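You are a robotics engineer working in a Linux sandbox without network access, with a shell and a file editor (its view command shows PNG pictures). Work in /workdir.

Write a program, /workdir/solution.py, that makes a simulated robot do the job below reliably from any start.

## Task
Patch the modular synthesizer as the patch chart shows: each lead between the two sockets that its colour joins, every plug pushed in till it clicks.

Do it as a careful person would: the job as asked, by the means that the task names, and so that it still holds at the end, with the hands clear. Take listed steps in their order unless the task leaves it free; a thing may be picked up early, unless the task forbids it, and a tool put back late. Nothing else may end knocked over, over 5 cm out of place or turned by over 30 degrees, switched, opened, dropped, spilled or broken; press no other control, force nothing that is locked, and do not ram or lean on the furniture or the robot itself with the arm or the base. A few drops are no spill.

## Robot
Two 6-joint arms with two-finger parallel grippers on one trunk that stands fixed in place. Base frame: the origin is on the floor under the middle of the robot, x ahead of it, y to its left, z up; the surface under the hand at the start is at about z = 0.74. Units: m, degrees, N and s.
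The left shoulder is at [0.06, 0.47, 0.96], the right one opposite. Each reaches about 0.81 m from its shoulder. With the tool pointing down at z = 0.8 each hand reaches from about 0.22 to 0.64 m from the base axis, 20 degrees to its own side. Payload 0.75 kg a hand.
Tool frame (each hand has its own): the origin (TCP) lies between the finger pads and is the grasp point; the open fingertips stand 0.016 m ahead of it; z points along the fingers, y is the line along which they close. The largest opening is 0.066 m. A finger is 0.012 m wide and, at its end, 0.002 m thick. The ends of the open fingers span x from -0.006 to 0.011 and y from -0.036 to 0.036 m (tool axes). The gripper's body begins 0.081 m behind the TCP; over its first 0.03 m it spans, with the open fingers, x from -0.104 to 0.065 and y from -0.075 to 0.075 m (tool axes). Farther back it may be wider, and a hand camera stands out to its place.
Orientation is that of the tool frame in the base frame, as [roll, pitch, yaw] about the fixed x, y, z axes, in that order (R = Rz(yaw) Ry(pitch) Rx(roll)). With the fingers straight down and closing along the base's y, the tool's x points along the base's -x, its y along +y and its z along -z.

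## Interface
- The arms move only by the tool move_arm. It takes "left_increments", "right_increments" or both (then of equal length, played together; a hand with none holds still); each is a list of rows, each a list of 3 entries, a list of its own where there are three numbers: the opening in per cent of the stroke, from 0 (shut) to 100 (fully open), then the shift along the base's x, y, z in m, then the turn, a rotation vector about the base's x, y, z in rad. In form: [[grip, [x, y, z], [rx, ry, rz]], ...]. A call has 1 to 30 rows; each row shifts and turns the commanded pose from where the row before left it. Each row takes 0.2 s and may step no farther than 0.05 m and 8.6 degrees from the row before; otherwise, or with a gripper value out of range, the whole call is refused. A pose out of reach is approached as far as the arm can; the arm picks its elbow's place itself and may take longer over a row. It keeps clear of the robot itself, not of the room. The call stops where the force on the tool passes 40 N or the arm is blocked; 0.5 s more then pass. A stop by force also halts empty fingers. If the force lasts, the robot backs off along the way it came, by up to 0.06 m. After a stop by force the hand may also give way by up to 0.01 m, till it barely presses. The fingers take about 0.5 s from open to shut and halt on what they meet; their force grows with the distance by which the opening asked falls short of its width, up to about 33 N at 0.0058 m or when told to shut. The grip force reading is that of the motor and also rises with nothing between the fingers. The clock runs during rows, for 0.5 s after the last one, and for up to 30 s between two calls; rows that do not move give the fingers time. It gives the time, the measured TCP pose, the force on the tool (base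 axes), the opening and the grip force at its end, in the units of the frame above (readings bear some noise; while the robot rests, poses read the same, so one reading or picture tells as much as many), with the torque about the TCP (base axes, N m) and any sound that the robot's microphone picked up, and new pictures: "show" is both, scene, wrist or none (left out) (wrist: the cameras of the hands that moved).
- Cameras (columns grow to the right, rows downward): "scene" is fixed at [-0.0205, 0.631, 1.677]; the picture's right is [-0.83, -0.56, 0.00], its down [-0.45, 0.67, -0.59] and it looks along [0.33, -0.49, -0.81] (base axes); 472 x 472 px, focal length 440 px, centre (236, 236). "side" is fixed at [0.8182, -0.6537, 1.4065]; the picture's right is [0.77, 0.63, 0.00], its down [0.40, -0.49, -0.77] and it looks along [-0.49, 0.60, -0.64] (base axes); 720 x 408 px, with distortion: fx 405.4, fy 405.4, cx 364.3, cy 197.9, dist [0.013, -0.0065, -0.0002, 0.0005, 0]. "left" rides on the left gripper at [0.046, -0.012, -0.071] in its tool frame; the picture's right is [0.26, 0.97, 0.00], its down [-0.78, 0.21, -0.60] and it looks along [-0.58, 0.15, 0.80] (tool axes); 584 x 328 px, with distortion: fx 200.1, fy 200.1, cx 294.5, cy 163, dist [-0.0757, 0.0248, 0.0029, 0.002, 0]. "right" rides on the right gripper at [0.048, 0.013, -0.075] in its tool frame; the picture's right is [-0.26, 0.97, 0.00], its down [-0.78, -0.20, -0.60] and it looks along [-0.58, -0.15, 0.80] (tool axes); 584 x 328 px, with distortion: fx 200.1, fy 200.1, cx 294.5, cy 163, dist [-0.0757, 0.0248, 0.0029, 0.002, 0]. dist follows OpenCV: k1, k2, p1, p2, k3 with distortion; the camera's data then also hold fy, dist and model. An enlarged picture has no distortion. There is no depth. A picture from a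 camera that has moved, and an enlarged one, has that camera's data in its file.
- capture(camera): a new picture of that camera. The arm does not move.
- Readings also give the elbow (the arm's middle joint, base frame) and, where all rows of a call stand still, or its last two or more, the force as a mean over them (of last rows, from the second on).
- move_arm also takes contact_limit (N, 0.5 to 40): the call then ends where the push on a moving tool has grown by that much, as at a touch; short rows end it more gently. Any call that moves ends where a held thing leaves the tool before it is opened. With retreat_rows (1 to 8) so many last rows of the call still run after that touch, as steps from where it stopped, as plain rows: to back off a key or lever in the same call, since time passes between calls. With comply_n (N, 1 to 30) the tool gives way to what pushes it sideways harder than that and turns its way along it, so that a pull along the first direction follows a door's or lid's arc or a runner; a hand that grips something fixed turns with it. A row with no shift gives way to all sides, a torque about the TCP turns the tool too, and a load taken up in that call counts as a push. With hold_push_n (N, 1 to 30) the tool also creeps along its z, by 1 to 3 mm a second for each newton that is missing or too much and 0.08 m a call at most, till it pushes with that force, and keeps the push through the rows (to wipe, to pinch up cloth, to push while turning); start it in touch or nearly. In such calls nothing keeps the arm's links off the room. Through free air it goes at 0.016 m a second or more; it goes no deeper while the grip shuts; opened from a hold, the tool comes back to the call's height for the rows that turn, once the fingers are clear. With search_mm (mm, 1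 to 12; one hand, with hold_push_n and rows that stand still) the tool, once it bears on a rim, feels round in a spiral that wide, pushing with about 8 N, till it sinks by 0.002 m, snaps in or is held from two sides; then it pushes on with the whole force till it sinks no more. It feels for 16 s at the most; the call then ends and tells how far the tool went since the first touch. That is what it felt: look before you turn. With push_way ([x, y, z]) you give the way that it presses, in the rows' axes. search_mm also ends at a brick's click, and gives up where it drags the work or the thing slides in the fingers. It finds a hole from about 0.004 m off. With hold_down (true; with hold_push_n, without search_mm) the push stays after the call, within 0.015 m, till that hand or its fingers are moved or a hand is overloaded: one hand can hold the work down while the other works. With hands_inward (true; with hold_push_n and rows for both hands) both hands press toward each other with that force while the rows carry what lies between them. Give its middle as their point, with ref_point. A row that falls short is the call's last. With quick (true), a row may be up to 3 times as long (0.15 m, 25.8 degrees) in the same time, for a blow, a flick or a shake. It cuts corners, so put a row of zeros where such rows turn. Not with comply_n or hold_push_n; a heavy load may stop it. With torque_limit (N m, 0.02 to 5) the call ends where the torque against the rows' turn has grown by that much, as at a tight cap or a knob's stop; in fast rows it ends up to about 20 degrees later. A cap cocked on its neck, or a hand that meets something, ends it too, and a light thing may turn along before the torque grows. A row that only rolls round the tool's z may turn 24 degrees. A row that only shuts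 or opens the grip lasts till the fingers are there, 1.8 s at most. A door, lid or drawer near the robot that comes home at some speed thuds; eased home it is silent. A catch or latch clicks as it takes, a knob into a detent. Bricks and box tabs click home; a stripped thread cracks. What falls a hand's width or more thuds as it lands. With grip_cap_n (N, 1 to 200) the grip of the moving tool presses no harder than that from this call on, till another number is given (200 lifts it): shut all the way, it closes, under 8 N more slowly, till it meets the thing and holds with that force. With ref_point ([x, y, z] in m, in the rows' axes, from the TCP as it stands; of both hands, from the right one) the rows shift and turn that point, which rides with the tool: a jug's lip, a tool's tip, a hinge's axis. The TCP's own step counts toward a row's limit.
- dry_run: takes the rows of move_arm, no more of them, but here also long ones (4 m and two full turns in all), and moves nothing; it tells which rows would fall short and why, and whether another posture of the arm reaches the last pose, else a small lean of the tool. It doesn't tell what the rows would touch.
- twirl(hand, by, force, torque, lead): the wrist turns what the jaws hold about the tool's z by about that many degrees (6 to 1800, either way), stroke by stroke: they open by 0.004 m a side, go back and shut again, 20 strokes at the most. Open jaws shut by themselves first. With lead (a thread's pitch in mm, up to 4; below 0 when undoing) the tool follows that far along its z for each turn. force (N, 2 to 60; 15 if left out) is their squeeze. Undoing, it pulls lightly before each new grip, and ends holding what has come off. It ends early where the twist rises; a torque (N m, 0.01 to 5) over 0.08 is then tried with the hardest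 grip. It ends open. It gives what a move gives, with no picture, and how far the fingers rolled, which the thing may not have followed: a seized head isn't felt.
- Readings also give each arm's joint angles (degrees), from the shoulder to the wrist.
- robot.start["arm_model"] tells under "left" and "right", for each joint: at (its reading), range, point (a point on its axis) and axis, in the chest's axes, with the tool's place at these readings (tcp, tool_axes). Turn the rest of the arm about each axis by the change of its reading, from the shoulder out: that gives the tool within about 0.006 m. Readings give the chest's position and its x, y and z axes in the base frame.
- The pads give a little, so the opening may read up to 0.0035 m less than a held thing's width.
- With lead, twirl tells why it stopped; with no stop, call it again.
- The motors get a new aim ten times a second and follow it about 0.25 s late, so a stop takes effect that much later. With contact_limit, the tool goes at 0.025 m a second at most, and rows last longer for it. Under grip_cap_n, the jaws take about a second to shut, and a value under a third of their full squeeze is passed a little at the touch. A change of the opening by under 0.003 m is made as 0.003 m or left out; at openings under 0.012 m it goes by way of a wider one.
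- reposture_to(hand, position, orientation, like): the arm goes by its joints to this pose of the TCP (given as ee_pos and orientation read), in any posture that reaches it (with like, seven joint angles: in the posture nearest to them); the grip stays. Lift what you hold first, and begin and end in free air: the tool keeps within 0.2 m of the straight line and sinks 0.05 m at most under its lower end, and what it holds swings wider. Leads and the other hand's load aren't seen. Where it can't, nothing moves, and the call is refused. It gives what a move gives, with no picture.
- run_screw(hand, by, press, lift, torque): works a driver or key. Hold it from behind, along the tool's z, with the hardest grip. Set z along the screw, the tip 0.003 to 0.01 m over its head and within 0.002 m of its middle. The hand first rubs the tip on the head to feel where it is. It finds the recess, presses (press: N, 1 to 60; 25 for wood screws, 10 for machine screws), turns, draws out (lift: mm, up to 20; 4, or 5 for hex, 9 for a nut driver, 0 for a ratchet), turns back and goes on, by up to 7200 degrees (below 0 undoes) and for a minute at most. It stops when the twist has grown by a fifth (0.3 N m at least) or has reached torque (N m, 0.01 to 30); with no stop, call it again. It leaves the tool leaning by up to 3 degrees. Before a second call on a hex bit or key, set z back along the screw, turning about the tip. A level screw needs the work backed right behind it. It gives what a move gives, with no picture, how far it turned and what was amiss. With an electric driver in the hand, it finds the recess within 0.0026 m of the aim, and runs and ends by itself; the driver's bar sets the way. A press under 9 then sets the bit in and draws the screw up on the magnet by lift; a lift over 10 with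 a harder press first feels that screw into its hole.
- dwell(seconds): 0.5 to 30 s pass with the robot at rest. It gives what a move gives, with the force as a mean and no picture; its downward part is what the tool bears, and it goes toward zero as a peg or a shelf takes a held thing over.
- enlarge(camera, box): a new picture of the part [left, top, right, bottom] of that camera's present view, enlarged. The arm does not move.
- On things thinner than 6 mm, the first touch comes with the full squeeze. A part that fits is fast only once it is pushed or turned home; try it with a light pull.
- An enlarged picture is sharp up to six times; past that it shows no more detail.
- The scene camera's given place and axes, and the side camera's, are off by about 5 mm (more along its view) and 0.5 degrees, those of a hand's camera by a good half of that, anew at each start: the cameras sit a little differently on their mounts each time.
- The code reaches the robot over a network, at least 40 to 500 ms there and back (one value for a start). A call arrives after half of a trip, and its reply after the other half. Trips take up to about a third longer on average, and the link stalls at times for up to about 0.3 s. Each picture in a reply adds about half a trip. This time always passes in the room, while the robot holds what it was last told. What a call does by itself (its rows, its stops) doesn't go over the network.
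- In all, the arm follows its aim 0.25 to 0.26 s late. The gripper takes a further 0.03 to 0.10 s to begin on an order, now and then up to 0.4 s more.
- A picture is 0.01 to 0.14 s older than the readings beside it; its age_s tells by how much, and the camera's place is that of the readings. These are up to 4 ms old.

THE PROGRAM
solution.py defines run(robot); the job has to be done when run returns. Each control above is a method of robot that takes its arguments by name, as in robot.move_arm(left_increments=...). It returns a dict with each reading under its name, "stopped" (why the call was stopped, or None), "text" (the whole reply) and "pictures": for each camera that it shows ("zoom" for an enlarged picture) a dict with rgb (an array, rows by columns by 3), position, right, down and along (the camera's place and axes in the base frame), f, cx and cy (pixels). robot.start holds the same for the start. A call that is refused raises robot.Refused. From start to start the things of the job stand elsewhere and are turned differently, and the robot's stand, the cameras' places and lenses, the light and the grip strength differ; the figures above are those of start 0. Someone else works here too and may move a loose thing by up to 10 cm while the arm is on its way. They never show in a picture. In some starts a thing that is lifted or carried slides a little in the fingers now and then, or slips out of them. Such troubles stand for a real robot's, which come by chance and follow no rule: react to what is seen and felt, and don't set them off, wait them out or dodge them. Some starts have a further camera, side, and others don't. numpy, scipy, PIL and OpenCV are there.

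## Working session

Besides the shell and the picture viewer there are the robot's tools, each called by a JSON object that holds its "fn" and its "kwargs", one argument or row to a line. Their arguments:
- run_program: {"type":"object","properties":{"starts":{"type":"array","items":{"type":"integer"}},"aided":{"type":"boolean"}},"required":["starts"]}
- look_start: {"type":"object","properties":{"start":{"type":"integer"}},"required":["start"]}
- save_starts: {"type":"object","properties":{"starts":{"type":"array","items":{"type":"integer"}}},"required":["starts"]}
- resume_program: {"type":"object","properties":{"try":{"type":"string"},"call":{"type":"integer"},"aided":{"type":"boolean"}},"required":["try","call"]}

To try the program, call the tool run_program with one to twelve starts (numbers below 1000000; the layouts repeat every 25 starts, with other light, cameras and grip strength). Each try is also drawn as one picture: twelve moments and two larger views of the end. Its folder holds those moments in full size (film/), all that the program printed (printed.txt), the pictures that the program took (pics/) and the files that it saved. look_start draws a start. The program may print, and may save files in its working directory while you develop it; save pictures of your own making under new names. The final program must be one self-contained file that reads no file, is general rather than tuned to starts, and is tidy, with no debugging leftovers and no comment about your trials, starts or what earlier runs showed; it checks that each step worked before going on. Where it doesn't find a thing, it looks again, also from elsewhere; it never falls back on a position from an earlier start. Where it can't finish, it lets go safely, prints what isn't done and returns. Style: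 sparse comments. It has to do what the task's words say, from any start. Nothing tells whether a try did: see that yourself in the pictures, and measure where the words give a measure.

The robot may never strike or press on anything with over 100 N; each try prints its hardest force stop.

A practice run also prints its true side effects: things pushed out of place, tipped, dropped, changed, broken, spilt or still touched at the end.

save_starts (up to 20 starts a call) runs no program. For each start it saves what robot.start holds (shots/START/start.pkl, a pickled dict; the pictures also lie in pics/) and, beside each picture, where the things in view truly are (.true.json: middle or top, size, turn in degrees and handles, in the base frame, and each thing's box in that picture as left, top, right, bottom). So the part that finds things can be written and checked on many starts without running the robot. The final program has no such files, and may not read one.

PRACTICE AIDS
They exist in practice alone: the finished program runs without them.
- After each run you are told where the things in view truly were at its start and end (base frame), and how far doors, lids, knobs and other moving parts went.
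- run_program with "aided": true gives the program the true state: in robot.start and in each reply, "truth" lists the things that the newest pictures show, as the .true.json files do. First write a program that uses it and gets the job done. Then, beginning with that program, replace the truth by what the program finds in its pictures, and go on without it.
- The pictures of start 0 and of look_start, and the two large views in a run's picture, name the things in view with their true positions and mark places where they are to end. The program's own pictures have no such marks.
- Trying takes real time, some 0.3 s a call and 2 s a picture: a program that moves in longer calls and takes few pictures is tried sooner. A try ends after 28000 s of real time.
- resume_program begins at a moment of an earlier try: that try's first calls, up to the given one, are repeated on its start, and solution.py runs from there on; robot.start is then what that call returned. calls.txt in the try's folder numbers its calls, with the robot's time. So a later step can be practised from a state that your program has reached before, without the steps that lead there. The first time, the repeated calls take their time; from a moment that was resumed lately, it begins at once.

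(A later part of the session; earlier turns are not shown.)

```bash
cd /workdir; cat src/a_base.py src/b_arm.py
```

```text
"""Patch the modular synthesizer as its chart shows.

Both arms are first calibrated against the socket rings. A plug is then picked up by its pin, passed
to the other hand, which takes the barrel from behind, and pushed into its socket till it clicks.
"""
from contextlib import suppress

import cv2
import numpy as np
from scipy import ndimage
from scipy.optimize import least_squares
from scipy.spatial.transform import Rotation

X, Y, Z = np.eye(3)
DEG = np.pi / 180
random = np.random.default_rng(0)


class Failed(Exception):
    pass


class Unreachable(Failed):
    pass


class Stopped(Failed):
    pass


class GiveUp(Exception):
    pass


# ---------------------------------------------------------------- geometry (poses are 4 x 4, batched)

def norm(v):
    return np.linalg.norm(v, axis=-1)


def unit(v):
    return v / np.maximum(norm(v), 1e-12)[..., None]


def dot(a, b):
    return (a * b).sum(-1)


def over(x):
    return np.maximum(x, 0)


def vec(*parts):
    return np.stack(np.broadcast_arrays(*parts), -1).astype(float)


def pose(position=(0, 0, 0), axes=np.eye(3)):
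    position = np.asarray(position, float)
    out = np.zeros(np.broadcast_shapes(position.shape[:-1], axes.shape[:-2]) + (4, 4))
    out[..., :3, :3], out[..., :3, 3], out[..., 3, 3] = axes, position, 1
    return out


def spin(angle, i, j):
    out = pose(np.zeros(np.shape(angle) + (3,)))
    out[..., i, i] = out[..., j, j] = np.cos(angle)
    out[..., j, i], out[..., i, j] = np.sin(angle), -np.sin(angle)
    return out


def rx(angle):
    return spin(angle, 1, 2)


def ry(angle):
    return spin(angle, 2, 0)


def rz(angle):
    return spin(angle, 0, 1)


def place(frame):
    return frame[..., :3, 3]


def axis(frame, i=2):
    return frame[..., :3, i]


def inv(frame):
    axes = np.swapaxes(frame[..., :3, :3], -1, -2)
    return pose(-(axes @ frame[..., :3, 3:])[..., 0], axes)


def apply(frame, points):
    return np.asarray(points) @ np.swapaxes(frame[..., :3, :3], -1, -2) + frame[..., None, :3, 3]


def nudge(six):
    return pose(six[..., :3], Rotation.from_rotvec(six[..., 3:]).as_matrix())


def between(a, b):
    step = inv(a) @ b
    return np.concatenate([place(step), Rotation.from_matrix(step[..., :3, :3]).as_rotvec()], -1)


def turn_between(a, b):
    return Rotation.from_matrix(b[..., :3, :3] @ np.swapaxes(a[..., :3, :3], -1, -2)).as_rotvec()


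def facing(position, direction):
    """A pose with z along the direction and y level."""
    return (pose(position) @ rz(np.arctan2(direction[..., 1], direction[..., 0]))
            @ ry(np.arctan2(norm(direction[..., :2]), direction[..., 2])))


def box_distance(points, low, high):
    out = np.maximum(low - points, points - high)
    return norm(over(out)) + np.minimum(out.max(-1), 0)


def rod_distance(points, a, b):
    share = np.clip((points - a) @ (b - a) / dot(b - a, b - a), 0, 1)
    return norm(points - a - share[..., None] * (b - a))


def minimise(cost, middle, spread, rounds=14, size=300, first=1500):
    """Evolutionary search; cost takes a batch of parameter rows."""
    middle, spread = np.array(middle, float), np.array(spread, float)
    pool = np.vstack([middle, middle + spread * random.uniform(-1, 1, (first, len(middle)))])
    costs = cost(pool)
    for turn in range(rounds):
        keep = np.argsort(costs)[:max(size // (3 + turn), 12)]
        pool, costs = pool[keep], costs[keep]
        a, b, c = pool[random.integers(len(pool), size=(3, size))]
        young = a + (b - c) * random.uniform(0, 1, (size, 1))
        young += spread * random.normal(size=young.shape) * 0.12 * 0.7 ** turn
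        pool, costs = np.vstack([pool, young]), np.concatenate([costs, cost(young)])
    return pool[costs.argmin()], costs.min()


# ---------------------------------------------------------------- pictures

def camera_pose(picture):
    axes = np.stack([picture['right'], picture['down'], picture['along']], 1)
    return pose(picture['position'], Rotation.from_matrix(axes).as_matrix())


def sample(image, pixels):
    flat = np.nan_to_num(pixels, nan=-9).clip(-9, 9999).astype(np.float32).reshape(-1, pixels.shape[-2], 2)
    parts = [cv2.remap(image, part, None, cv2.INTER_LINEAR) for part in np.array_split(flat, len(flat) // 30000 + 1)]
    return np.concatenate(parts).reshape(pixels.shape[:-1] + image.shape[2:])


def blur(image, sigma):
    return cv2.GaussianBlur(image.astype(np.float32), (0, 0), sigma)


def chroma(rgb):
    """log(red / green) + i log(green / blue), with the camera's tone curve taken out."""
    rgb = rgb.astype(np.float32)
    return np.log((rgb + 4) / (315 - rgb)) @ np.complex64([1, 1j - 1, -1j])


class View:
    def __init__(self, picture, frame, cast=0):
        self.rgb, self.pose, self.cast = np.asarray(picture['rgb']), frame, cast
        self.f = np.array([picture['f'], picture.get('fy', picture['f'])], float)
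        self.centre = np.array([picture['cx'], picture['cy']], float)
        self.dist = np.array(picture.get('dist', np.zeros(5)), float)
        self.size = np.array(self.rgb.shape[1::-1])

    def project(self, points, frame=None):
        frame = self.pose if frame is None else frame
        local = (points - place(frame)) @ frame[:3, :3]
        flat = local[..., :2] / np.where(local[..., 2:] > 0.005, local[..., 2:], np.nan)
        if self.dist.any():
            k1, k2, p1, p2, k3 = self.dist
            x, y = flat[..., 0], flat[..., 1]
            r = x * x + y * y
            gain = 1 + r * (k1 + r * (k2 + r * k3)) + 2 * (p1 * y + p2 * x)
            flat = flat * gain[..., None] + r[..., None] * [p2, p1]
        return flat * self.f + self.centre

    def rays(self, pixels):
        flat = (np.reshape(pixels, (-1, 1, 2)) - self.centre) / self.f
        flat = cv2.undistortPointsIter(flat, np.eye(3), self.dist, None, None, (cv2.TERM_CRITERIA_COUNT, 25, 0))
        return unit(np.c_[flat[:, 0], np.ones(len(flat))] @ self.pose[:3, :3].T)

    def shows(self, points, border=0):
        pixels = self.project(points)
        return ((pixels >= border) & (pixels <= self.size - 1 - border)).all(-1)

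    def rectify(self, plane, half, step):
        """The picture laid on the x-y plane of a pose; returns it with each pixel's place in that plane."""
        grid = vec(*np.meshgrid(*(np.arange(-h, h, step) for h in half), indexing='ij'), 0)
        return sample(self.rgb, self.project(apply(plane, grid))), grid


# ---------------------------------------------------------------- the arms

UPPER_ARM, FOREARM, HAND = 0.3059, 0.3, 0.2
STROKE = 0.066
JOINT_LOW = np.array([-120, -60, 22, -150, 16, -166]) * DEG
JOINT_HIGH = np.array([120, 78, 155, 150, 118, 166]) * DEG
JOINT_STOPS = np.array([[-170, -90, 5, -172, 3, -172], [170, 80.5, 164, 172, 124.5, 172]]) * DEG
PLAY = np.array([0.17, 0.62, 0.43, 0.25, 0.1, 0.22]) * DEG
STIFFNESS = np.array([43, 235, 250, 40, 90, 20])

# Balls (x, y, z, radius) that cover the hand; a finger's y counts from its pad.
FINGER_BALLS = np.array([
    [0, 1, 13.5, 2], [7.5, 1, 14, 2], [3.5, 2, 9, 3], [-1, 3, 3, 4], [7, 3, 3, 4], [-3, 5, -5, 5], [7.5, 5.5, -5, 5.5],
    [-5, 7, -15, 6], [8, 9, -15, 7], [-8, 11, -30, 10], [12, 13, -30, 11], [-16, 14, -52, 14], [14, 16, -50, 15],
    [0, 15, -73, 22]]) / 1000
BODY_BALLS = np.array([
    [0, -56, -94, 27], [0, -20, -94, 27], [0, 20, -94, 27], [0, 56, -94, 27], [-87, 0, -125, 36], [-45, 0, -125, 26],
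    [0, 0, -130, 40], [0, 0, -168, 40], [0, 0, -205, 45]]) / 1000
CAMERA_BALL = np.array([53, 13, -87, 14]) / 1000
# The outline of a fingertip as the hand camera sees it.
FINGER_OUTLINE = np.array([[-15, 3.63, -25], [-1.2, -0.17, 15], [8.87, 0.09, 15.6], [14.6, 14.8, -15]]) / 1000


def sag(joints):
    """How far gravity pulls the joints off their command."""
    fore = joints[..., 1] + joints[..., 2]
    lever = np.sin(fore) + 0.3 * (np.sin(fore) * np.cos(joints[..., 4])
                                  + np.cos(fore) * np.cos(joints[..., 3]) * np.sin(joints[..., 4]))
    return vec(0, 0.62 * (1.6 * np.sin(joints[..., 1]) + lever), 0.48 * lever, 0, 0, 0) * DEG


class Arm:
    def __init__(self, start, side):
        self.side, self.sign = side, 1 if side == 'left' else -1
        self.shoulder = np.add(start['chest position'], start['arm_model'][side]['point'][1])
        self.offset = np.zeros(6)
        self.read(start)
        self.mount = self.given_mount = inv(self.tool) @ camera_pose(start['pictures'][side])
        self.lens = View(start['pictures'][side], self.mount)
        self.command = self.reading - sag(self.joints)
        self.grip, self.cast, self.adrift, self.held_down = STROKE, 0, False, False
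        # The held plug's pose in the tool's frame, and whether the last look failed to confirm it.
        self.hold, self.unsure = None, False

    def read(self, reply):
        axes = Rotation.from_euler('xyz', reply[self.side + '_orientation'], degrees=True).as_matrix()
        self.reading = self.solve(pose(reply[self.side + '_ee_pos'], axes))
        self.opening, self.angles = reply[self.side + '_opening'], reply[self.side + '_joint angles']
        self.wrench = np.r_[reply.get(self.side + '_mean force', reply[self.side + '_force']), reply[self.side + '_torque']]

    @property
    def joints(self):
        return self.reading + self.offset

    @property
    def tool(self):
        return self.forward(self.joints)

    def chain(self, joints):
        q = np.moveaxis(joints, -1, 0)
        elbow = pose(self.shoulder) @ rz(q[0]) @ ry(q[1]) @ pose(UPPER_ARM * Z)
        wrist = elbow @ ry(q[2]) @ pose(FOREARM * Z)
        return elbow, wrist, wrist @ rz(q[3]) @ ry(q[4]) @ rz(q[5]) @ pose(HAND * Z)

    def forward(self, joints):
        return self.chain(joints)[2]

    def solve(self, tool):
        wrist = place(tool) - HAND * axis(tool) - self.shoulder
        waist = np.arctan2(wrist[..., 1], wrist[..., 0])
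        bend = (dot(wrist, wrist) - UPPER_ARM ** 2 - FOREARM ** 2) / (2 * UPPER_ARM * FOREARM)
        elbow = np.arccos(np.clip(bend, -1, 1))
        lift = (np.arctan2(norm(wrist[..., :2]), wrist[..., 2])
                - np.arctan2(FOREARM * np.sin(elbow), UPPER_ARM + FOREARM * np.cos(elbow)))
        w = ry(-lift - elbow) @ rz(-waist) @ tool
        # Out of reach shows as a negative elbow angle.
        return vec(waist, lift, elbow - over(bend - 1), np.arctan2(w[..., 1, 2], w[..., 0, 2]),
                   np.arccos(np.clip(w[..., 2, 2], -1, 1)), np.arctan2(w[..., 2, 1], -w[..., 2, 0]))

    def strain(self, joints):
        """Zero inside the joints' working range."""
        reading = joints - self.offset
        return (over(JOINT_LOW - reading) + over(reading - JOINT_HIGH)).sum(-1)

    def awkward(self, joints):
        """Soft cost of a posture: near a joint's limit or a singularity."""
        q = joints - self.offset
        return (30 * self.strain(joints) + 3 * over(35 * DEG - q[..., 4]) ** 2 + 3 * over(35 * DEG - q[..., 2]) ** 2
                + 0.1 * q[..., 3] ** 2 + 0.02 * q[..., 5] ** 2)

    def balls(self, joints, opening):
        elbow, wrist, tool = self.chain(joints)
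        finger = FINGER_BALLS + [0, opening / 2, 0, 0]
        hand = np.vstack([finger, finger * [1, -1, 1, 1], CAMERA_BALL * [1, -self.sign, 1, 1], BODY_BALLS])
        links = [apply(end, np.outer([0, -0.06, -0.12, -0.18, -0.24], Z)) for end in (wrist, elbow)]
        return np.concatenate([apply(tool, hand[:, :3])] + links, -2), np.r_[hand[:, 3], np.full(10, 0.045)]

    def yielding(self, joints, wrench):
        """How far the command must lie beyond the joints for the tool to exert a force and torque."""
        tool, moved = self.forward(joints), self.forward(joints + 1e-5 * np.eye(6))
        return wrench @ np.c_[place(moved) - place(tool), turn_between(tool, moved)].T / 1e-5 / STIFFNESS

    def commands(self, path, speed):
        """One command a row for a path of true joint angles, allowing for sag and for the play in the joints."""
        readings = np.vstack([self.reading, path - self.offset])
        lead = self.command - self.reading + sag(self.joints)
        slack = np.clip(lead, -PLAY, PLAY)
        rest = np.clip(lead - slack, -0.3 * PLAY, 0.3 * PLAY)
        commands = [self.command]
        for before, now in zip(readings, readings[1:]):
            way = np.clip((now - before) / (0.03 * DEG), -1, 1)
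            slack = np.where(way * slack > 0.7 * PLAY * abs(way), slack,
                             slack + abs(way) * (0.8 * PLAY * np.sign(way) - slack))
            commands.append(now - sag(now + self.offset) + slack + rest)
        commands = np.array(commands)
        poses = self.forward(commands)
        steps = between(poses[:-1], poses[1:])
        clock = np.r_[0, np.cumsum(np.maximum(norm(steps[:, :3]) / (0.2 * speed), norm(steps[:, 3:]) / 0.125))]
        ticks = np.linspace(0, clock[-1], int(clock[-1] * 1.1) + 2)[1:]
        return vec(*(np.interp(np.r_[ticks, clock[-1]], clock, joint) for joint in commands.T))

    def rows(self, commands):
        poses = self.forward(np.vstack([self.command, commands]))
        # Shifts count in tenths of a millimetre; rounding the places instead keeps the errors from adding up.
        return [[float(100 * self.grip / STROKE), shift.tolist(), turn.tolist()]
                for shift, turn in zip(np.diff(place(poses).round(4), axis=0), turn_between(poses[:-1], poses[1:]))]
```

```bash
cd /workdir; cat src/e_rig.py src/f_find.py
```

```text
# ---------------------------------------------------------------- moving and looking

STAND_FRONT, STAND_TOP = 0.19, 0.835
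# How far plugged cables arch beyond their sockets.
LOOP = np.array([0.12, 0.12, 0.105])


class Rig:
    """The two arms and what they have to keep clear of."""

    def __init__(self, robot):
        self.robot = robot
        self.left, self.right = self.arms = [Arm(robot.start, side) for side in ('left', 'right')]
        self.panel = pose([0.48, 0, 0.8])
        self.chart = self.face = None
        self.seated = {}
        self.colour = None
        self.clicks, self.time = 0, 0

    @property
    def table(self):
        return place(self.panel)[2] - PANEL_HEIGHT

    def other(self, arm):
        return self.right if arm is self.left else self.left

    def call(self, name, **arguments):
        try:
            reply = getattr(self.robot, name)(**arguments)
        except self.robot.Refused as refusal:
            raise Failed('%s was refused: %s' % (name, refusal))
        self.clicks += any('snap' in line or 'click' in line for line in reply['text'].split('\n') if line.startswith('heard'))
        if 'left_ee_pos' in reply:
            self.time = reply['time']
            for arm in self.arms:
                arm.read(reply)
        return reply

    def room(self, points, without=None):
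        """Distance from points to the table, the synthesizer with its knobs and plugs, the chart and the robot's stand."""
        local = (points - place(self.panel)) @ self.panel[:3, :3]
        gap = np.minimum(points[..., 2] - self.table, box_distance(local, CASE_LOW, CASE_HIGH))
        posts = [(knob, 0.011, 0.017) for knob in KNOBS]
        posts += [(SOCKETS[key], BARREL_RADIUS, 0.052) for key in self.seated if key != without]
        near = gap < 0.11
        close, least = local[near], gap[near]
        for foot, radius, height in posts:
            aside = np.hypot(close[:, 0] - foot[0], close[:, 1] - foot[1]) - radius
            above = close[:, 2] - height
            least = np.minimum(least, np.hypot(over(aside), over(above)) + np.minimum(np.maximum(aside, above), 0))
        gap[near] = least
        stand = np.hypot(over(points[..., 0] - STAND_FRONT), over(points[..., 2] - STAND_TOP))
        return np.minimum.reduce([gap, stand, self.chart_distance(points)])

    def chart_distance(self, points):
        sheet = pose([0.55, 0, self.table]) @ ry(-CHART_LEAN) if self.chart is None else self.chart
        local = (points - place(sheet)) @ sheet[:3, :3]
        return box_distance(local, np.array([-0.2, -CHART_HALF_WIDTH, -0.25]), np.array([CHART_HEIGHT, CHART_HALF_WIDTH, 0.003]))

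    def body(self, arm, joints, opening=None, hold=None):
        points, radii = arm.balls(joints, arm.opening if opening is None else opening)
        radii = radii + np.minimum(0.3 * radii, 0.006)
        if hold is not None:
            points = np.concatenate([points, apply(arm.forward(joints) @ hold, PLUG_BALLS[:, :3])], -2)
            radii = np.r_[radii, PLUG_BALLS[:, 3]]
        return points, radii

    def clearance(self, body, against=None, without=None):
        points, radii = body
        gap = (self.room(points, without) - radii).min(-1)
        return gap if against is None else np.minimum(gap, apart(body, against))

    def headroom(self, body):
        """Distance from a body to the space through which the plugged cables arch."""
        points, radii = body
        sockets = np.array([SOCKETS[key] for key in self.seated] or [-Z])
        local = (points - place(self.panel)) @ self.panel[:3, :3]
        return (box_distance(local, sockets.min(0) - LOOP, sockets.max(0) + LOOP) - radii).min(-1)

    def standing(self, arm):
        return self.body(arm, arm.joints, hold=arm.hold)

    def drive(self, arm, commands, show='none', **options):
        commands = np.clip(commands, *JOINT_STOPS)
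        rows = arm.rows(commands)
        for first in range(0, len(rows), 30):
            reply = self.call('move_arm', show=show if first + 30 >= len(rows) else 'none',
                              **{arm.side + '_increments': rows[first:first + 30]}, **options)
            if reply['stopped'] or 'out of reach' in reply['text']:
                for each in self.arms:
                    each.command, each.adrift = each.reading - sag(each.joints), True
                arm.held_down = bool(reply['stopped']) and place(arm.forward(commands[-1]) - arm.tool)[2] > 0.01
                raise Stopped('the %s arm fell short: %s' % (arm.side, reply['stopped'] or 'out of reach'))
        arm.command = commands[-1]
        return reply

    def resync(self, arm):
        """Sets the commanded pose anew, since a stop leaves it unknown."""
        command, arm.adrift = np.clip(arm.reading - sag(arm.joints), *JOINT_STOPS), False
        tool = arm.forward(command)
        self.call('reposture_to', hand=arm.side, position=place(tool).tolist(), like=list(arm.angles),
                  orientation=Rotation.from_matrix(tool[:3, :3]).as_euler('xyz', degrees=True).tolist())
        note('resync', arm.side, (arm.reading - sag(arm.joints) - command) / DEG) #dev
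        arm.command = command

    def follow(self, arm, path, speed=0.2, **options):
        reply = self.drive(arm, arm.commands(path, speed), **options)
        note('   miss', arm.side, between(arm.forward(path[-1]), arm.tool)[:3] * 1000, (path[-1] - arm.joints) / DEG, arm.wrench[:3]) #dev
        return reply

    def relax(self, arm):
        self.drive(arm, np.linspace(arm.command, arm.reading - sag(arm.joints), 5)[[1, 2, 3, 4, 4]])

    def glide(self, arm, tool, speed=0.08, **options):
        """A straight move of the tool."""
        start = arm.tool
        path = arm.solve(start @ nudge(np.linspace(0, 1, 21)[1:, None] * between(start, tool)))
        if path[:, 2].min() < 8 * DEG or abs(np.diff(np.vstack([arm.joints, path]), axis=0)).max() > 0.5:
            raise Unreachable('a straight move is out of reach')
        return self.follow(arm, path, speed, **options)

    def settle(self, arm, tool, tolerance):
        miss = between(arm.tool, tool)
        if norm(miss[:3]) > tolerance or norm(miss[3:]) > 1.5 * DEG:
            self.glide(arm, tool, 0.05)

    def set_grip(self, arm, opening):
        arm.grip = opening
        self.drive(arm, np.array([arm.command] * 2))

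    def other_end(self, arm=None):
        """Where the lead in work is plugged in or held, other than by this arm; None if nowhere."""
        plugs = [each.tool @ each.hold for each in self.arms if each is not arm and each.hold is not None]
        plugs += [self.seat(key) for key, colour in self.seated.items() if colour == self.colour]
        return boot(plugs[0]) if plugs else None

    def seat(self, key):
        return self.panel @ pose(SOCKETS[key] + BARREL_END * Z) @ ry(np.pi)

    def route(self, arm, goal):
        start, against, tether = arm.joints, self.standing(self.other(arm)), self.other_end(arm)
        opening = max(arm.opening, arm.grip)

        def paths(bends, count):
            t = np.linspace(0, 1, count + 1)[1:, None]
            return (start + t * (goal - start) + 3 * t * (1 - t) ** 2 * bends[..., None, :6]
                    + 3 * t * t * (1 - t) * bends[..., None, 6:])

        def gaps(joints):
            body = self.body(arm, joints, opening, arm.hold)
            return vec(self.clearance(body, against), self.headroom(body))

        ends = np.minimum(gaps(np.array([start, goal])), 0.035)
        share = np.linspace(0, 1, 21)[1:, None]
        span = max(abs(goal - start).max(), 0.02) * 0.08
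        wanted = np.minimum(0.035, np.minimum(ends[0] + share * span, ends[1] + (1 - share) * span)) - 0.002
        allowed = max(arm.strain(start), arm.strain(goal)) + 0.01

        def faults(bends):
            joints = paths(bends, 20)
            out = over(wanted - gaps(joints)).max(-2) @ [1, 0.4] + 0.1 * over(arm.strain(joints) - allowed).max(-1)
            if tether is not None and arm.hold is not None:
                reach = norm(boot(arm.forward(joints) @ arm.hold) - tether)
                out += over(reach - np.maximum(reach[..., [0, -1]].max(-1, keepdims=True), LEASH)).max(-1) * 0.3
            return out

        bends = np.zeros(12)
        if faults(bends) > 0.004:
            bends, _ = minimise(lambda b: 100 * faults(b) + 0.3 * norm(b * np.tile([1, 1, 1, 0.4, 0.4, 0.2], 2)),
                                bends, np.full(12, 0.7), rounds=12, size=50, first=150)
            if gaps(paths(bends, 40))[:, 0].min() < min(ends[:, 0].min(), 0.004) - 0.004:
                raise Unreachable('no free way for the %s arm' % arm.side)
        return paths(bends, 40)

    def travel(self, arm, goal, speed=None, **options):
        if arm.adrift:
            self.resync(arm)
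        return self.follow(arm, self.route(arm, goal), speed or (0.2 if arm.hold is None else 0.15), **options)

    def view(self, arm, reply=None):
        reply = reply or self.call('capture', camera=arm.side)
        return View(reply['pictures'][arm.side], arm.tool @ arm.mount, arm.cast)

    def zoom(self, arm, points, margin):
        """An enlarged picture from a hand's camera that takes in the points."""
        camera, lens = arm.tool @ arm.mount, arm.lens
        pixels = np.nan_to_num(lens.project(np.reshape(points, (-1, 3)), camera))
        pad = lens.f[0] * margin / norm(np.reshape(points, (-1, 3)) - place(camera)).min()
        half = np.minimum(np.maximum(np.ptp(pixels, axis=0) / 2 + pad, lens.size / 12), lens.size / 2 - 1)
        middle = np.clip((pixels.min(0) + pixels.max(0)) / 2, half, lens.size - 1 - half)
        box = np.r_[middle - half, middle + half].round().astype(int).tolist()
        return View(self.call('enlarge', camera=arm.side, box=box)['pictures']['zoom'], camera, arm.cast)

    def viewpoint(self, arm, point, distance, azimuth=None, tilt=25 * DEG, roll=0.0, aim=-13 * DEG):
        """Joint angles from which the hand's camera sees a point, the tool about as azimuth, tilt and roll say."""
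        if azimuth is None:
            azimuth = np.arctan2(*(point - arm.shoulder)[1::-1])
        wish, against = np.array([azimuth, tilt, roll, distance]), self.standing(self.other(arm))

        def joints(x):
            return arm.solve(pose(point) @ rz(x[..., 0]) @ ry(np.pi - x[..., 1]) @ rz(x[..., 2])
                             @ pose(-place(arm.mount) - x[..., 3:] * vec(np.sin(aim), 0, np.cos(aim))))

        def cost(x):
            q = joints(x)
            body = self.body(arm, q, max(arm.opening, arm.grip), arm.hold)
            return (30 * arm.strain(q) + 300 * over(0.025 - self.clearance(body, against)) + 50 * over(0.02 - self.headroom(body))
                    + (((x - wish) * [1, 1.5, 0.7, 8]) ** 2).sum(-1))

        best, _ = minimise(cost, wish, [1.2, 0.7, 1.5, 0.6 * distance], rounds=8, size=100, first=400)
        if arm.strain(joints(best)) > 0.02:
            raise Unreachable('no view for the %s hand' % arm.side)
        return joints(best)

    def look(self, arm, point, distance, **wish):
        return self.view(arm, self.travel(arm, self.viewpoint(arm, point, distance, **wish), show='wrist'))

    def park(self, arm):
        goal = arm.solve(pose(arm.shoulder + [0.3, -0.04 * arm.sign, 0]) @ ry(np.pi))
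        if abs(goal - arm.joints).max() > 0.05:
            self.travel(arm, goal)

    def level(self, view, camera):
        """The panel's pose on the table, from a camera's pose in its frame."""
        panel = view.pose @ inv(camera)
        ray = place(panel) - place(view.pose)
        middle = place(panel) + ray * (place(self.panel)[2] - place(panel)[2]) / ray[2]
        return pose(middle) @ rz(np.arctan2(panel[1, 0], panel[0, 0]))

    def glimpse(self):
        """A rough place of the panel, from the fixed camera."""
        picture = self.call('capture', camera='scene')['pictures']['scene']
        view = View(picture, camera_pose(picture))
        sighting = sight_panel(view, self.panel)
        if sighting:
            self.panel = self.level(view, sighting[0])

    def panel_moved(self, arm, view, tolerance=0.004):
        """Whether the synthesizer has left its place; if so, it is found again."""
        for distance in (None, 0.24, 0.32):
            if distance:
                view = self.look(arm, place(self.panel), distance)
            panel, lead = match_face(view, self.panel, self.face)
            note('face', distance, norm(apply(panel, RINGS) - apply(self.panel, RINGS)).max() * 1000, lead) #dev
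            if norm(apply(panel, RINGS) - apply(self.panel, RINGS)).max() < tolerance:
                break
            if distance and lead > 1.25:
                self.panel = panel
                return True
        return False

    def read_chart(self):
        point, marks = np.array([0.76, place(self.panel)[1], self.table + 0.1]), {}
        for arm, distance, tilt, aside in ((self.left, 0.5, 45, 0), (self.right, 0.42, 35, 0), (self.left, 0.38, 25, 0.15),
                                           (self.right, 0.45, 45, -0.15), (self.left, 0.33, 30, 0), (self.right, 0.33, 15, 0)):
            arm.grip = 0.012
            view = self.look(arm, point + aside * Y * (self.chart is None), distance, tilt=tilt * DEG, aim=-14 * DEG)
            chart = find_chart(view, self.table)
            if chart is not None:
                self.chart, point = chart, apply(chart, CHART_DOTS[:len(RINGS)]).mean(0)
                marks.update(read_chart(view, chart))
            self.park(arm)
            patch = {colour: [key for key in marks if marks[key] == colour] for colour in COLOURS}
            note('chart', None if chart is None else place(chart), patch) #dev
            if all(len(keys) == 2 for keys in patch.values()):
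                return patch
            marks = {key: colour for key, colour in marks.items() if len(patch[colour]) <= 2}
        raise Failed('the chart could not be read')

    def calibrate(self):
        for arm in self.arms:
            self.park(arm)
        self.glimpse()
        calibration, faces = Calibration(self.arms, self.panel), []
        for arm in self.arms:
            for shift in ([0.45, 0.03, -0.06], [0.5, 0.1, -0.08], [0.4, -0.05, -0.04]):
                tool = pose(arm.shoulder + np.multiply(shift, [1, arm.sign, 1])) @ ry(190 * DEG)
                picture = self.travel(arm, arm.solve(tool), show='wrist')['pictures'][arm.side]
                arm.cast = colour_cast(picture['rgb'])
                edges = finger_edges(View(picture, arm.given_mount), arm.opening)
                if edges and len(edges[0]) > 45:
                    calibration.edges.append((arm, *edges))
                    break
            calibration.solve()
            arm.grip, seen = 0.012, 0
            for aside, distance, swing, tilt, roll in SURVEY:
                point = apply(self.panel, [[-0.02, aside * arm.sign, 0]])[0]
                azimuth = np.arctan2(*(point - arm.shoulder)[1::-1]) + swing * DEG * arm.sign
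                try:
                    view = self.look(arm, point, distance, azimuth=azimuth, tilt=tilt * DEG, roll=roll * DEG * arm.sign)
                except Unreachable:
                    continue
                sighting = sight_panel(view, self.panel, 6 if seen > 1 else 8)
                if sighting and (seen < 2 or norm(place(self.panel @ sighting[0]) - place(view.pose)) < 0.015):
                    calibration.sightings.append((arm, arm.reading, *sighting))
                    faces.append(lettering(view, view.pose @ inv(sighting[0])))
                    self.panel, seen = calibration.solve(), seen + 1
                if seen == 7:
                    break
            if seen < 4:
                raise Failed('the panel was not found')
            self.park(arm)
        self.face = np.mean(faces, 0)
        self.face /= np.sqrt(blur(self.face ** 2, 15)) + 0.1
        note('calibrated', np.sort(abs(calibration.misfit(calibration.values)[28:28 + 6 * len(calibration.sightings)]))[[-1, -5, -15]]) #dev


# Views of the panel: place along it, distance, and the tool's swing, tilt and roll.
SURVEY = [(0, 0.33, 0, 25, 0), (0, 0.27, 0, 35, 50), (0.04, 0.2, 25, 30, -50), (0.04, 0.22, 0, 25, -130),
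          (0, 0.19, 0, 30, 0), (0.05, 0.2, -25, 20, 90), (0, 0.21, -10, 35, 140), (0, 0.38, 0, 30, 20), (0.05, 0.25, 15, 15, 0),
          (0, 0.25, -15, 35, -30), (-0.03, 0.28, 0, 45, 30), (0.03, 0.18, 10, 30, 40)]


def bulk(body):
    """A body without its fingers."""
    return body[0][..., 2 * len(FINGER_BALLS):, :], body[1][2 * len(FINGER_BALLS):]


def apart(body, other):
    (a, a_radii), (b, b_radii) = body, other
    squares = dot(a, a)[..., :, None] + dot(b, b)[..., None, :] - 2 * a @ np.swapaxes(b, -1, -2)
    return (np.sqrt(over(squares)) - a_radii[:, None] - b_radii).min((-1, -2))


# ---------------------------------------------------------------- finding loose plugs

class Finder(Rig):
    def __init__(self, robot):
        super().__init__(robot)
        self.hints = {colour: [] for colour in COLOURS}

    def case_distance(self, points):
        return box_distance((points - place(self.panel)) @ self.panel[:3, :3] * [1, 1, 0] - 0.03 * Z, CASE_LOW, CASE_HIGH)

    def support(self, view, ray):
        """Where a ray meets a barrel that lies on the synthesizer or on the table; None if it meets neither."""
        eye = place(view.pose)
        top, low = (eye + ray * (height + BARREL_RADIUS - eye[2]) / ray[2] for height in (place(self.panel)[2], self.table))
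        point = top if self.case_distance(top) < 0 else low
        clear = self.chart_distance(np.linspace(eye, point, 80)).min() > 0.002
        return point if clear and 0.12 < point[0] < 0.85 and abs(point[1]) < 0.8 else None

    def locate(self, view, colour, guess):
        """A loose plug near a guessed place, with its score: lying flat if that fits, else in any pose."""
        ray = unit(guess - place(view.pose))
        point, flat = self.support(view, ray), (None, -1)
        if point is not None:
            flat = fit_plug(view, colour, near(facing(point, X)), [0.002, 0.015, 0.015, 6.3, 0.2])
        if flat[1] > 0.8:
            return flat
        sight = facing(guess - 0.01 * ray, ray)
        plug, score = fit_plug(view, colour, lambda x: pose(apply(sight, x[..., None, :3])[..., 0, :]) @ rz(x[..., 3])
                               @ ry(np.pi / 2 + x[..., 4]), [0.015, 0.015, 0.05, 6.3, 1.6])
        return (plug, score - 0.1) if score - 0.1 > flat[1] and self.room(ends(plug)).min() > -0.006 else flat

    def raised(self, view, plug):
        """A loose plug's pose allowing for its lying on another, which its size in a close picture tells."""
        ray = unit(place(plug) - place(view.pose))
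        higher, _ = fit_plug(view, self.colour, lambda x: pose(x[..., :1] * ray / ray[2]) @ near(plug)(x[..., :5] * [0, 1, 1, 1, 1]),
                             [0.012, 0.003, 0.006, 0.1, 0.2])
        note('raised', (ends(higher) - ends(plug))[:, 2] * 1000) #dev
        return higher if (ends(higher) - ends(plug))[:, 2].mean() > 0.007 else plug

    def spot(self, arm, view):
        """The loose plugs of the lead in work that a picture shows, and places that deserve another look."""
        known = [self.seat(key) for key in self.seated if self.seated[key] == self.colour]
        known += [each.tool @ each.hold for each in self.arms if each.hold is not None]
        found, doubts = [], []
        for ray in barrels(view, self.colour, self.table + BARREL_RADIUS)[:6]:
            point = self.support(view, ray)
            if point is None or len(found + known) > 1 or any(hidden(view, point, plug, 0.004) for plug in known + found):
                continue
            plug, score = self.locate(view, self.colour, point)
            note('   spot', self.colour, place(plug) * 1000, axis(plug), score) #dev
            if 0.45 < score < 0.85:
                plug, score = self.locate(self.zoom(arm, place(plug), 0.055), self.colour, place(plug))
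                note('   spot zoomed', place(plug) * 1000, axis(plug), score) #dev
            if any(hidden(view, place(plug), each) for each in known + found):
                continue
            if score > 0.7 and view.shows(place(plug) + np.outer([-0.025, 0.025], axis(plug))).all():
                found.append(plug)
            elif score > 0.45 or not view.shows(point, 25):
                doubts.append(point)
        return found, doubts

    def remember(self, view):
        """Notes where the leads that come later seem to lie."""
        for colour in [each for each in COLOURS if not self.hints[each] and each not in (self.colour, *self.seated.values())]:
            for ray in barrels(view, colour, self.table + BARREL_RADIUS)[:3]:
                point = self.support(view, ray)
                if point is not None and self.case_distance(point) > 0 and self.locate(view, colour, point)[1] > 0.7:
                    self.hints[colour] = [point]
                    break

    def covered(self, arm, view, points):
        """Which places the hand's camera sees well: near enough, clear of the fingers and with nothing in the way."""
        sight = points - place(view.pose)
        local = sight @ arm.tool[:3, :3]
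        free = self.room(points - np.array([0.02, 0.04, 0.07, 0.12])[:, None, None, None] * unit(sight)).min(0) > 0
        return (free & (norm(sight) < 0.45) & (local[..., 0] > -0.4 * local[..., 2])
                & view.shows(points, 0.03 * view.f[0] / norm(sight)[..., None]))

    def find(self, arms, views):
        """Loose plugs of the lead in work and the picture of them; looks at the likeliest place not yet seen."""
        points = vec(*np.mgrid[0.22:0.8:0.02, -0.72:0.73:0.02], self.table + BARREL_RADIUS)
        points[self.case_distance(points) < 0, 2] += PANEL_HEIGHT
        aside = points[..., 1] - place(self.panel)[1]
        hints, tether = self.hints[self.colour], self.other_end()
        if hints or tether is not None:
            odds = sum(np.exp(-norm((points - hint)[..., :2]) / 0.07) for hint in hints) + np.full(aside.shape, 0.002)
        else:
            odds = np.exp(-((points[..., 0] - 0.55) / 0.15) ** 2 - ((abs(aside) - 0.32) / 0.2) ** 2) + 0.01
        odds *= (self.chart_distance(points) > 0.005) * (1 if tether is None else norm(points - tether) < CORD + 0.08)
        odds *= np.max([arm.sign * aside > -0.15 for arm in arms], 0)
        doubts, visited = [], []
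        for turn in range(views):
            point = doubts.pop(0) if doubts else points.reshape(-1, 3)[blur(odds, 2.5).argmax()]
            visited.append(point)
            arm = max(arms, key=lambda arm: arm.sign * (point - place(self.panel))[1])
            if len(arms) > 1:
                self.park(self.other(arm))
            arm.grip = STROKE
            odds *= np.where(norm((points - point)[..., :2]) < 0.05, 0.3, 1)
            try:
                view = self.look(arm, point, 0.27 if hints else 0.34, tilt=(8, 20, 0)[turn % 3] * DEG, aim=-15 * DEG)
            except Unreachable:
                continue
            odds *= np.where(self.covered(arm, view, points), 0.02, 1)
            self.remember(view)
            found, doubts = self.spot(arm, view)
            doubts = [each for each in doubts if norm(visited - each).min() > 0.06]
            note('find', self.colour, point, [place(each) * 1000 for each in found], len(doubts)) #dev
            if found:
                others = [hint for hint in hints if len(found) < 2 and norm(hint - place(found[0])) > 0.1]
                self.hints[self.colour] = others[-1:] + [place(plug) for plug in found]
                return found, view
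        raise Failed('no loose %s plug was found' % self.colour)
```

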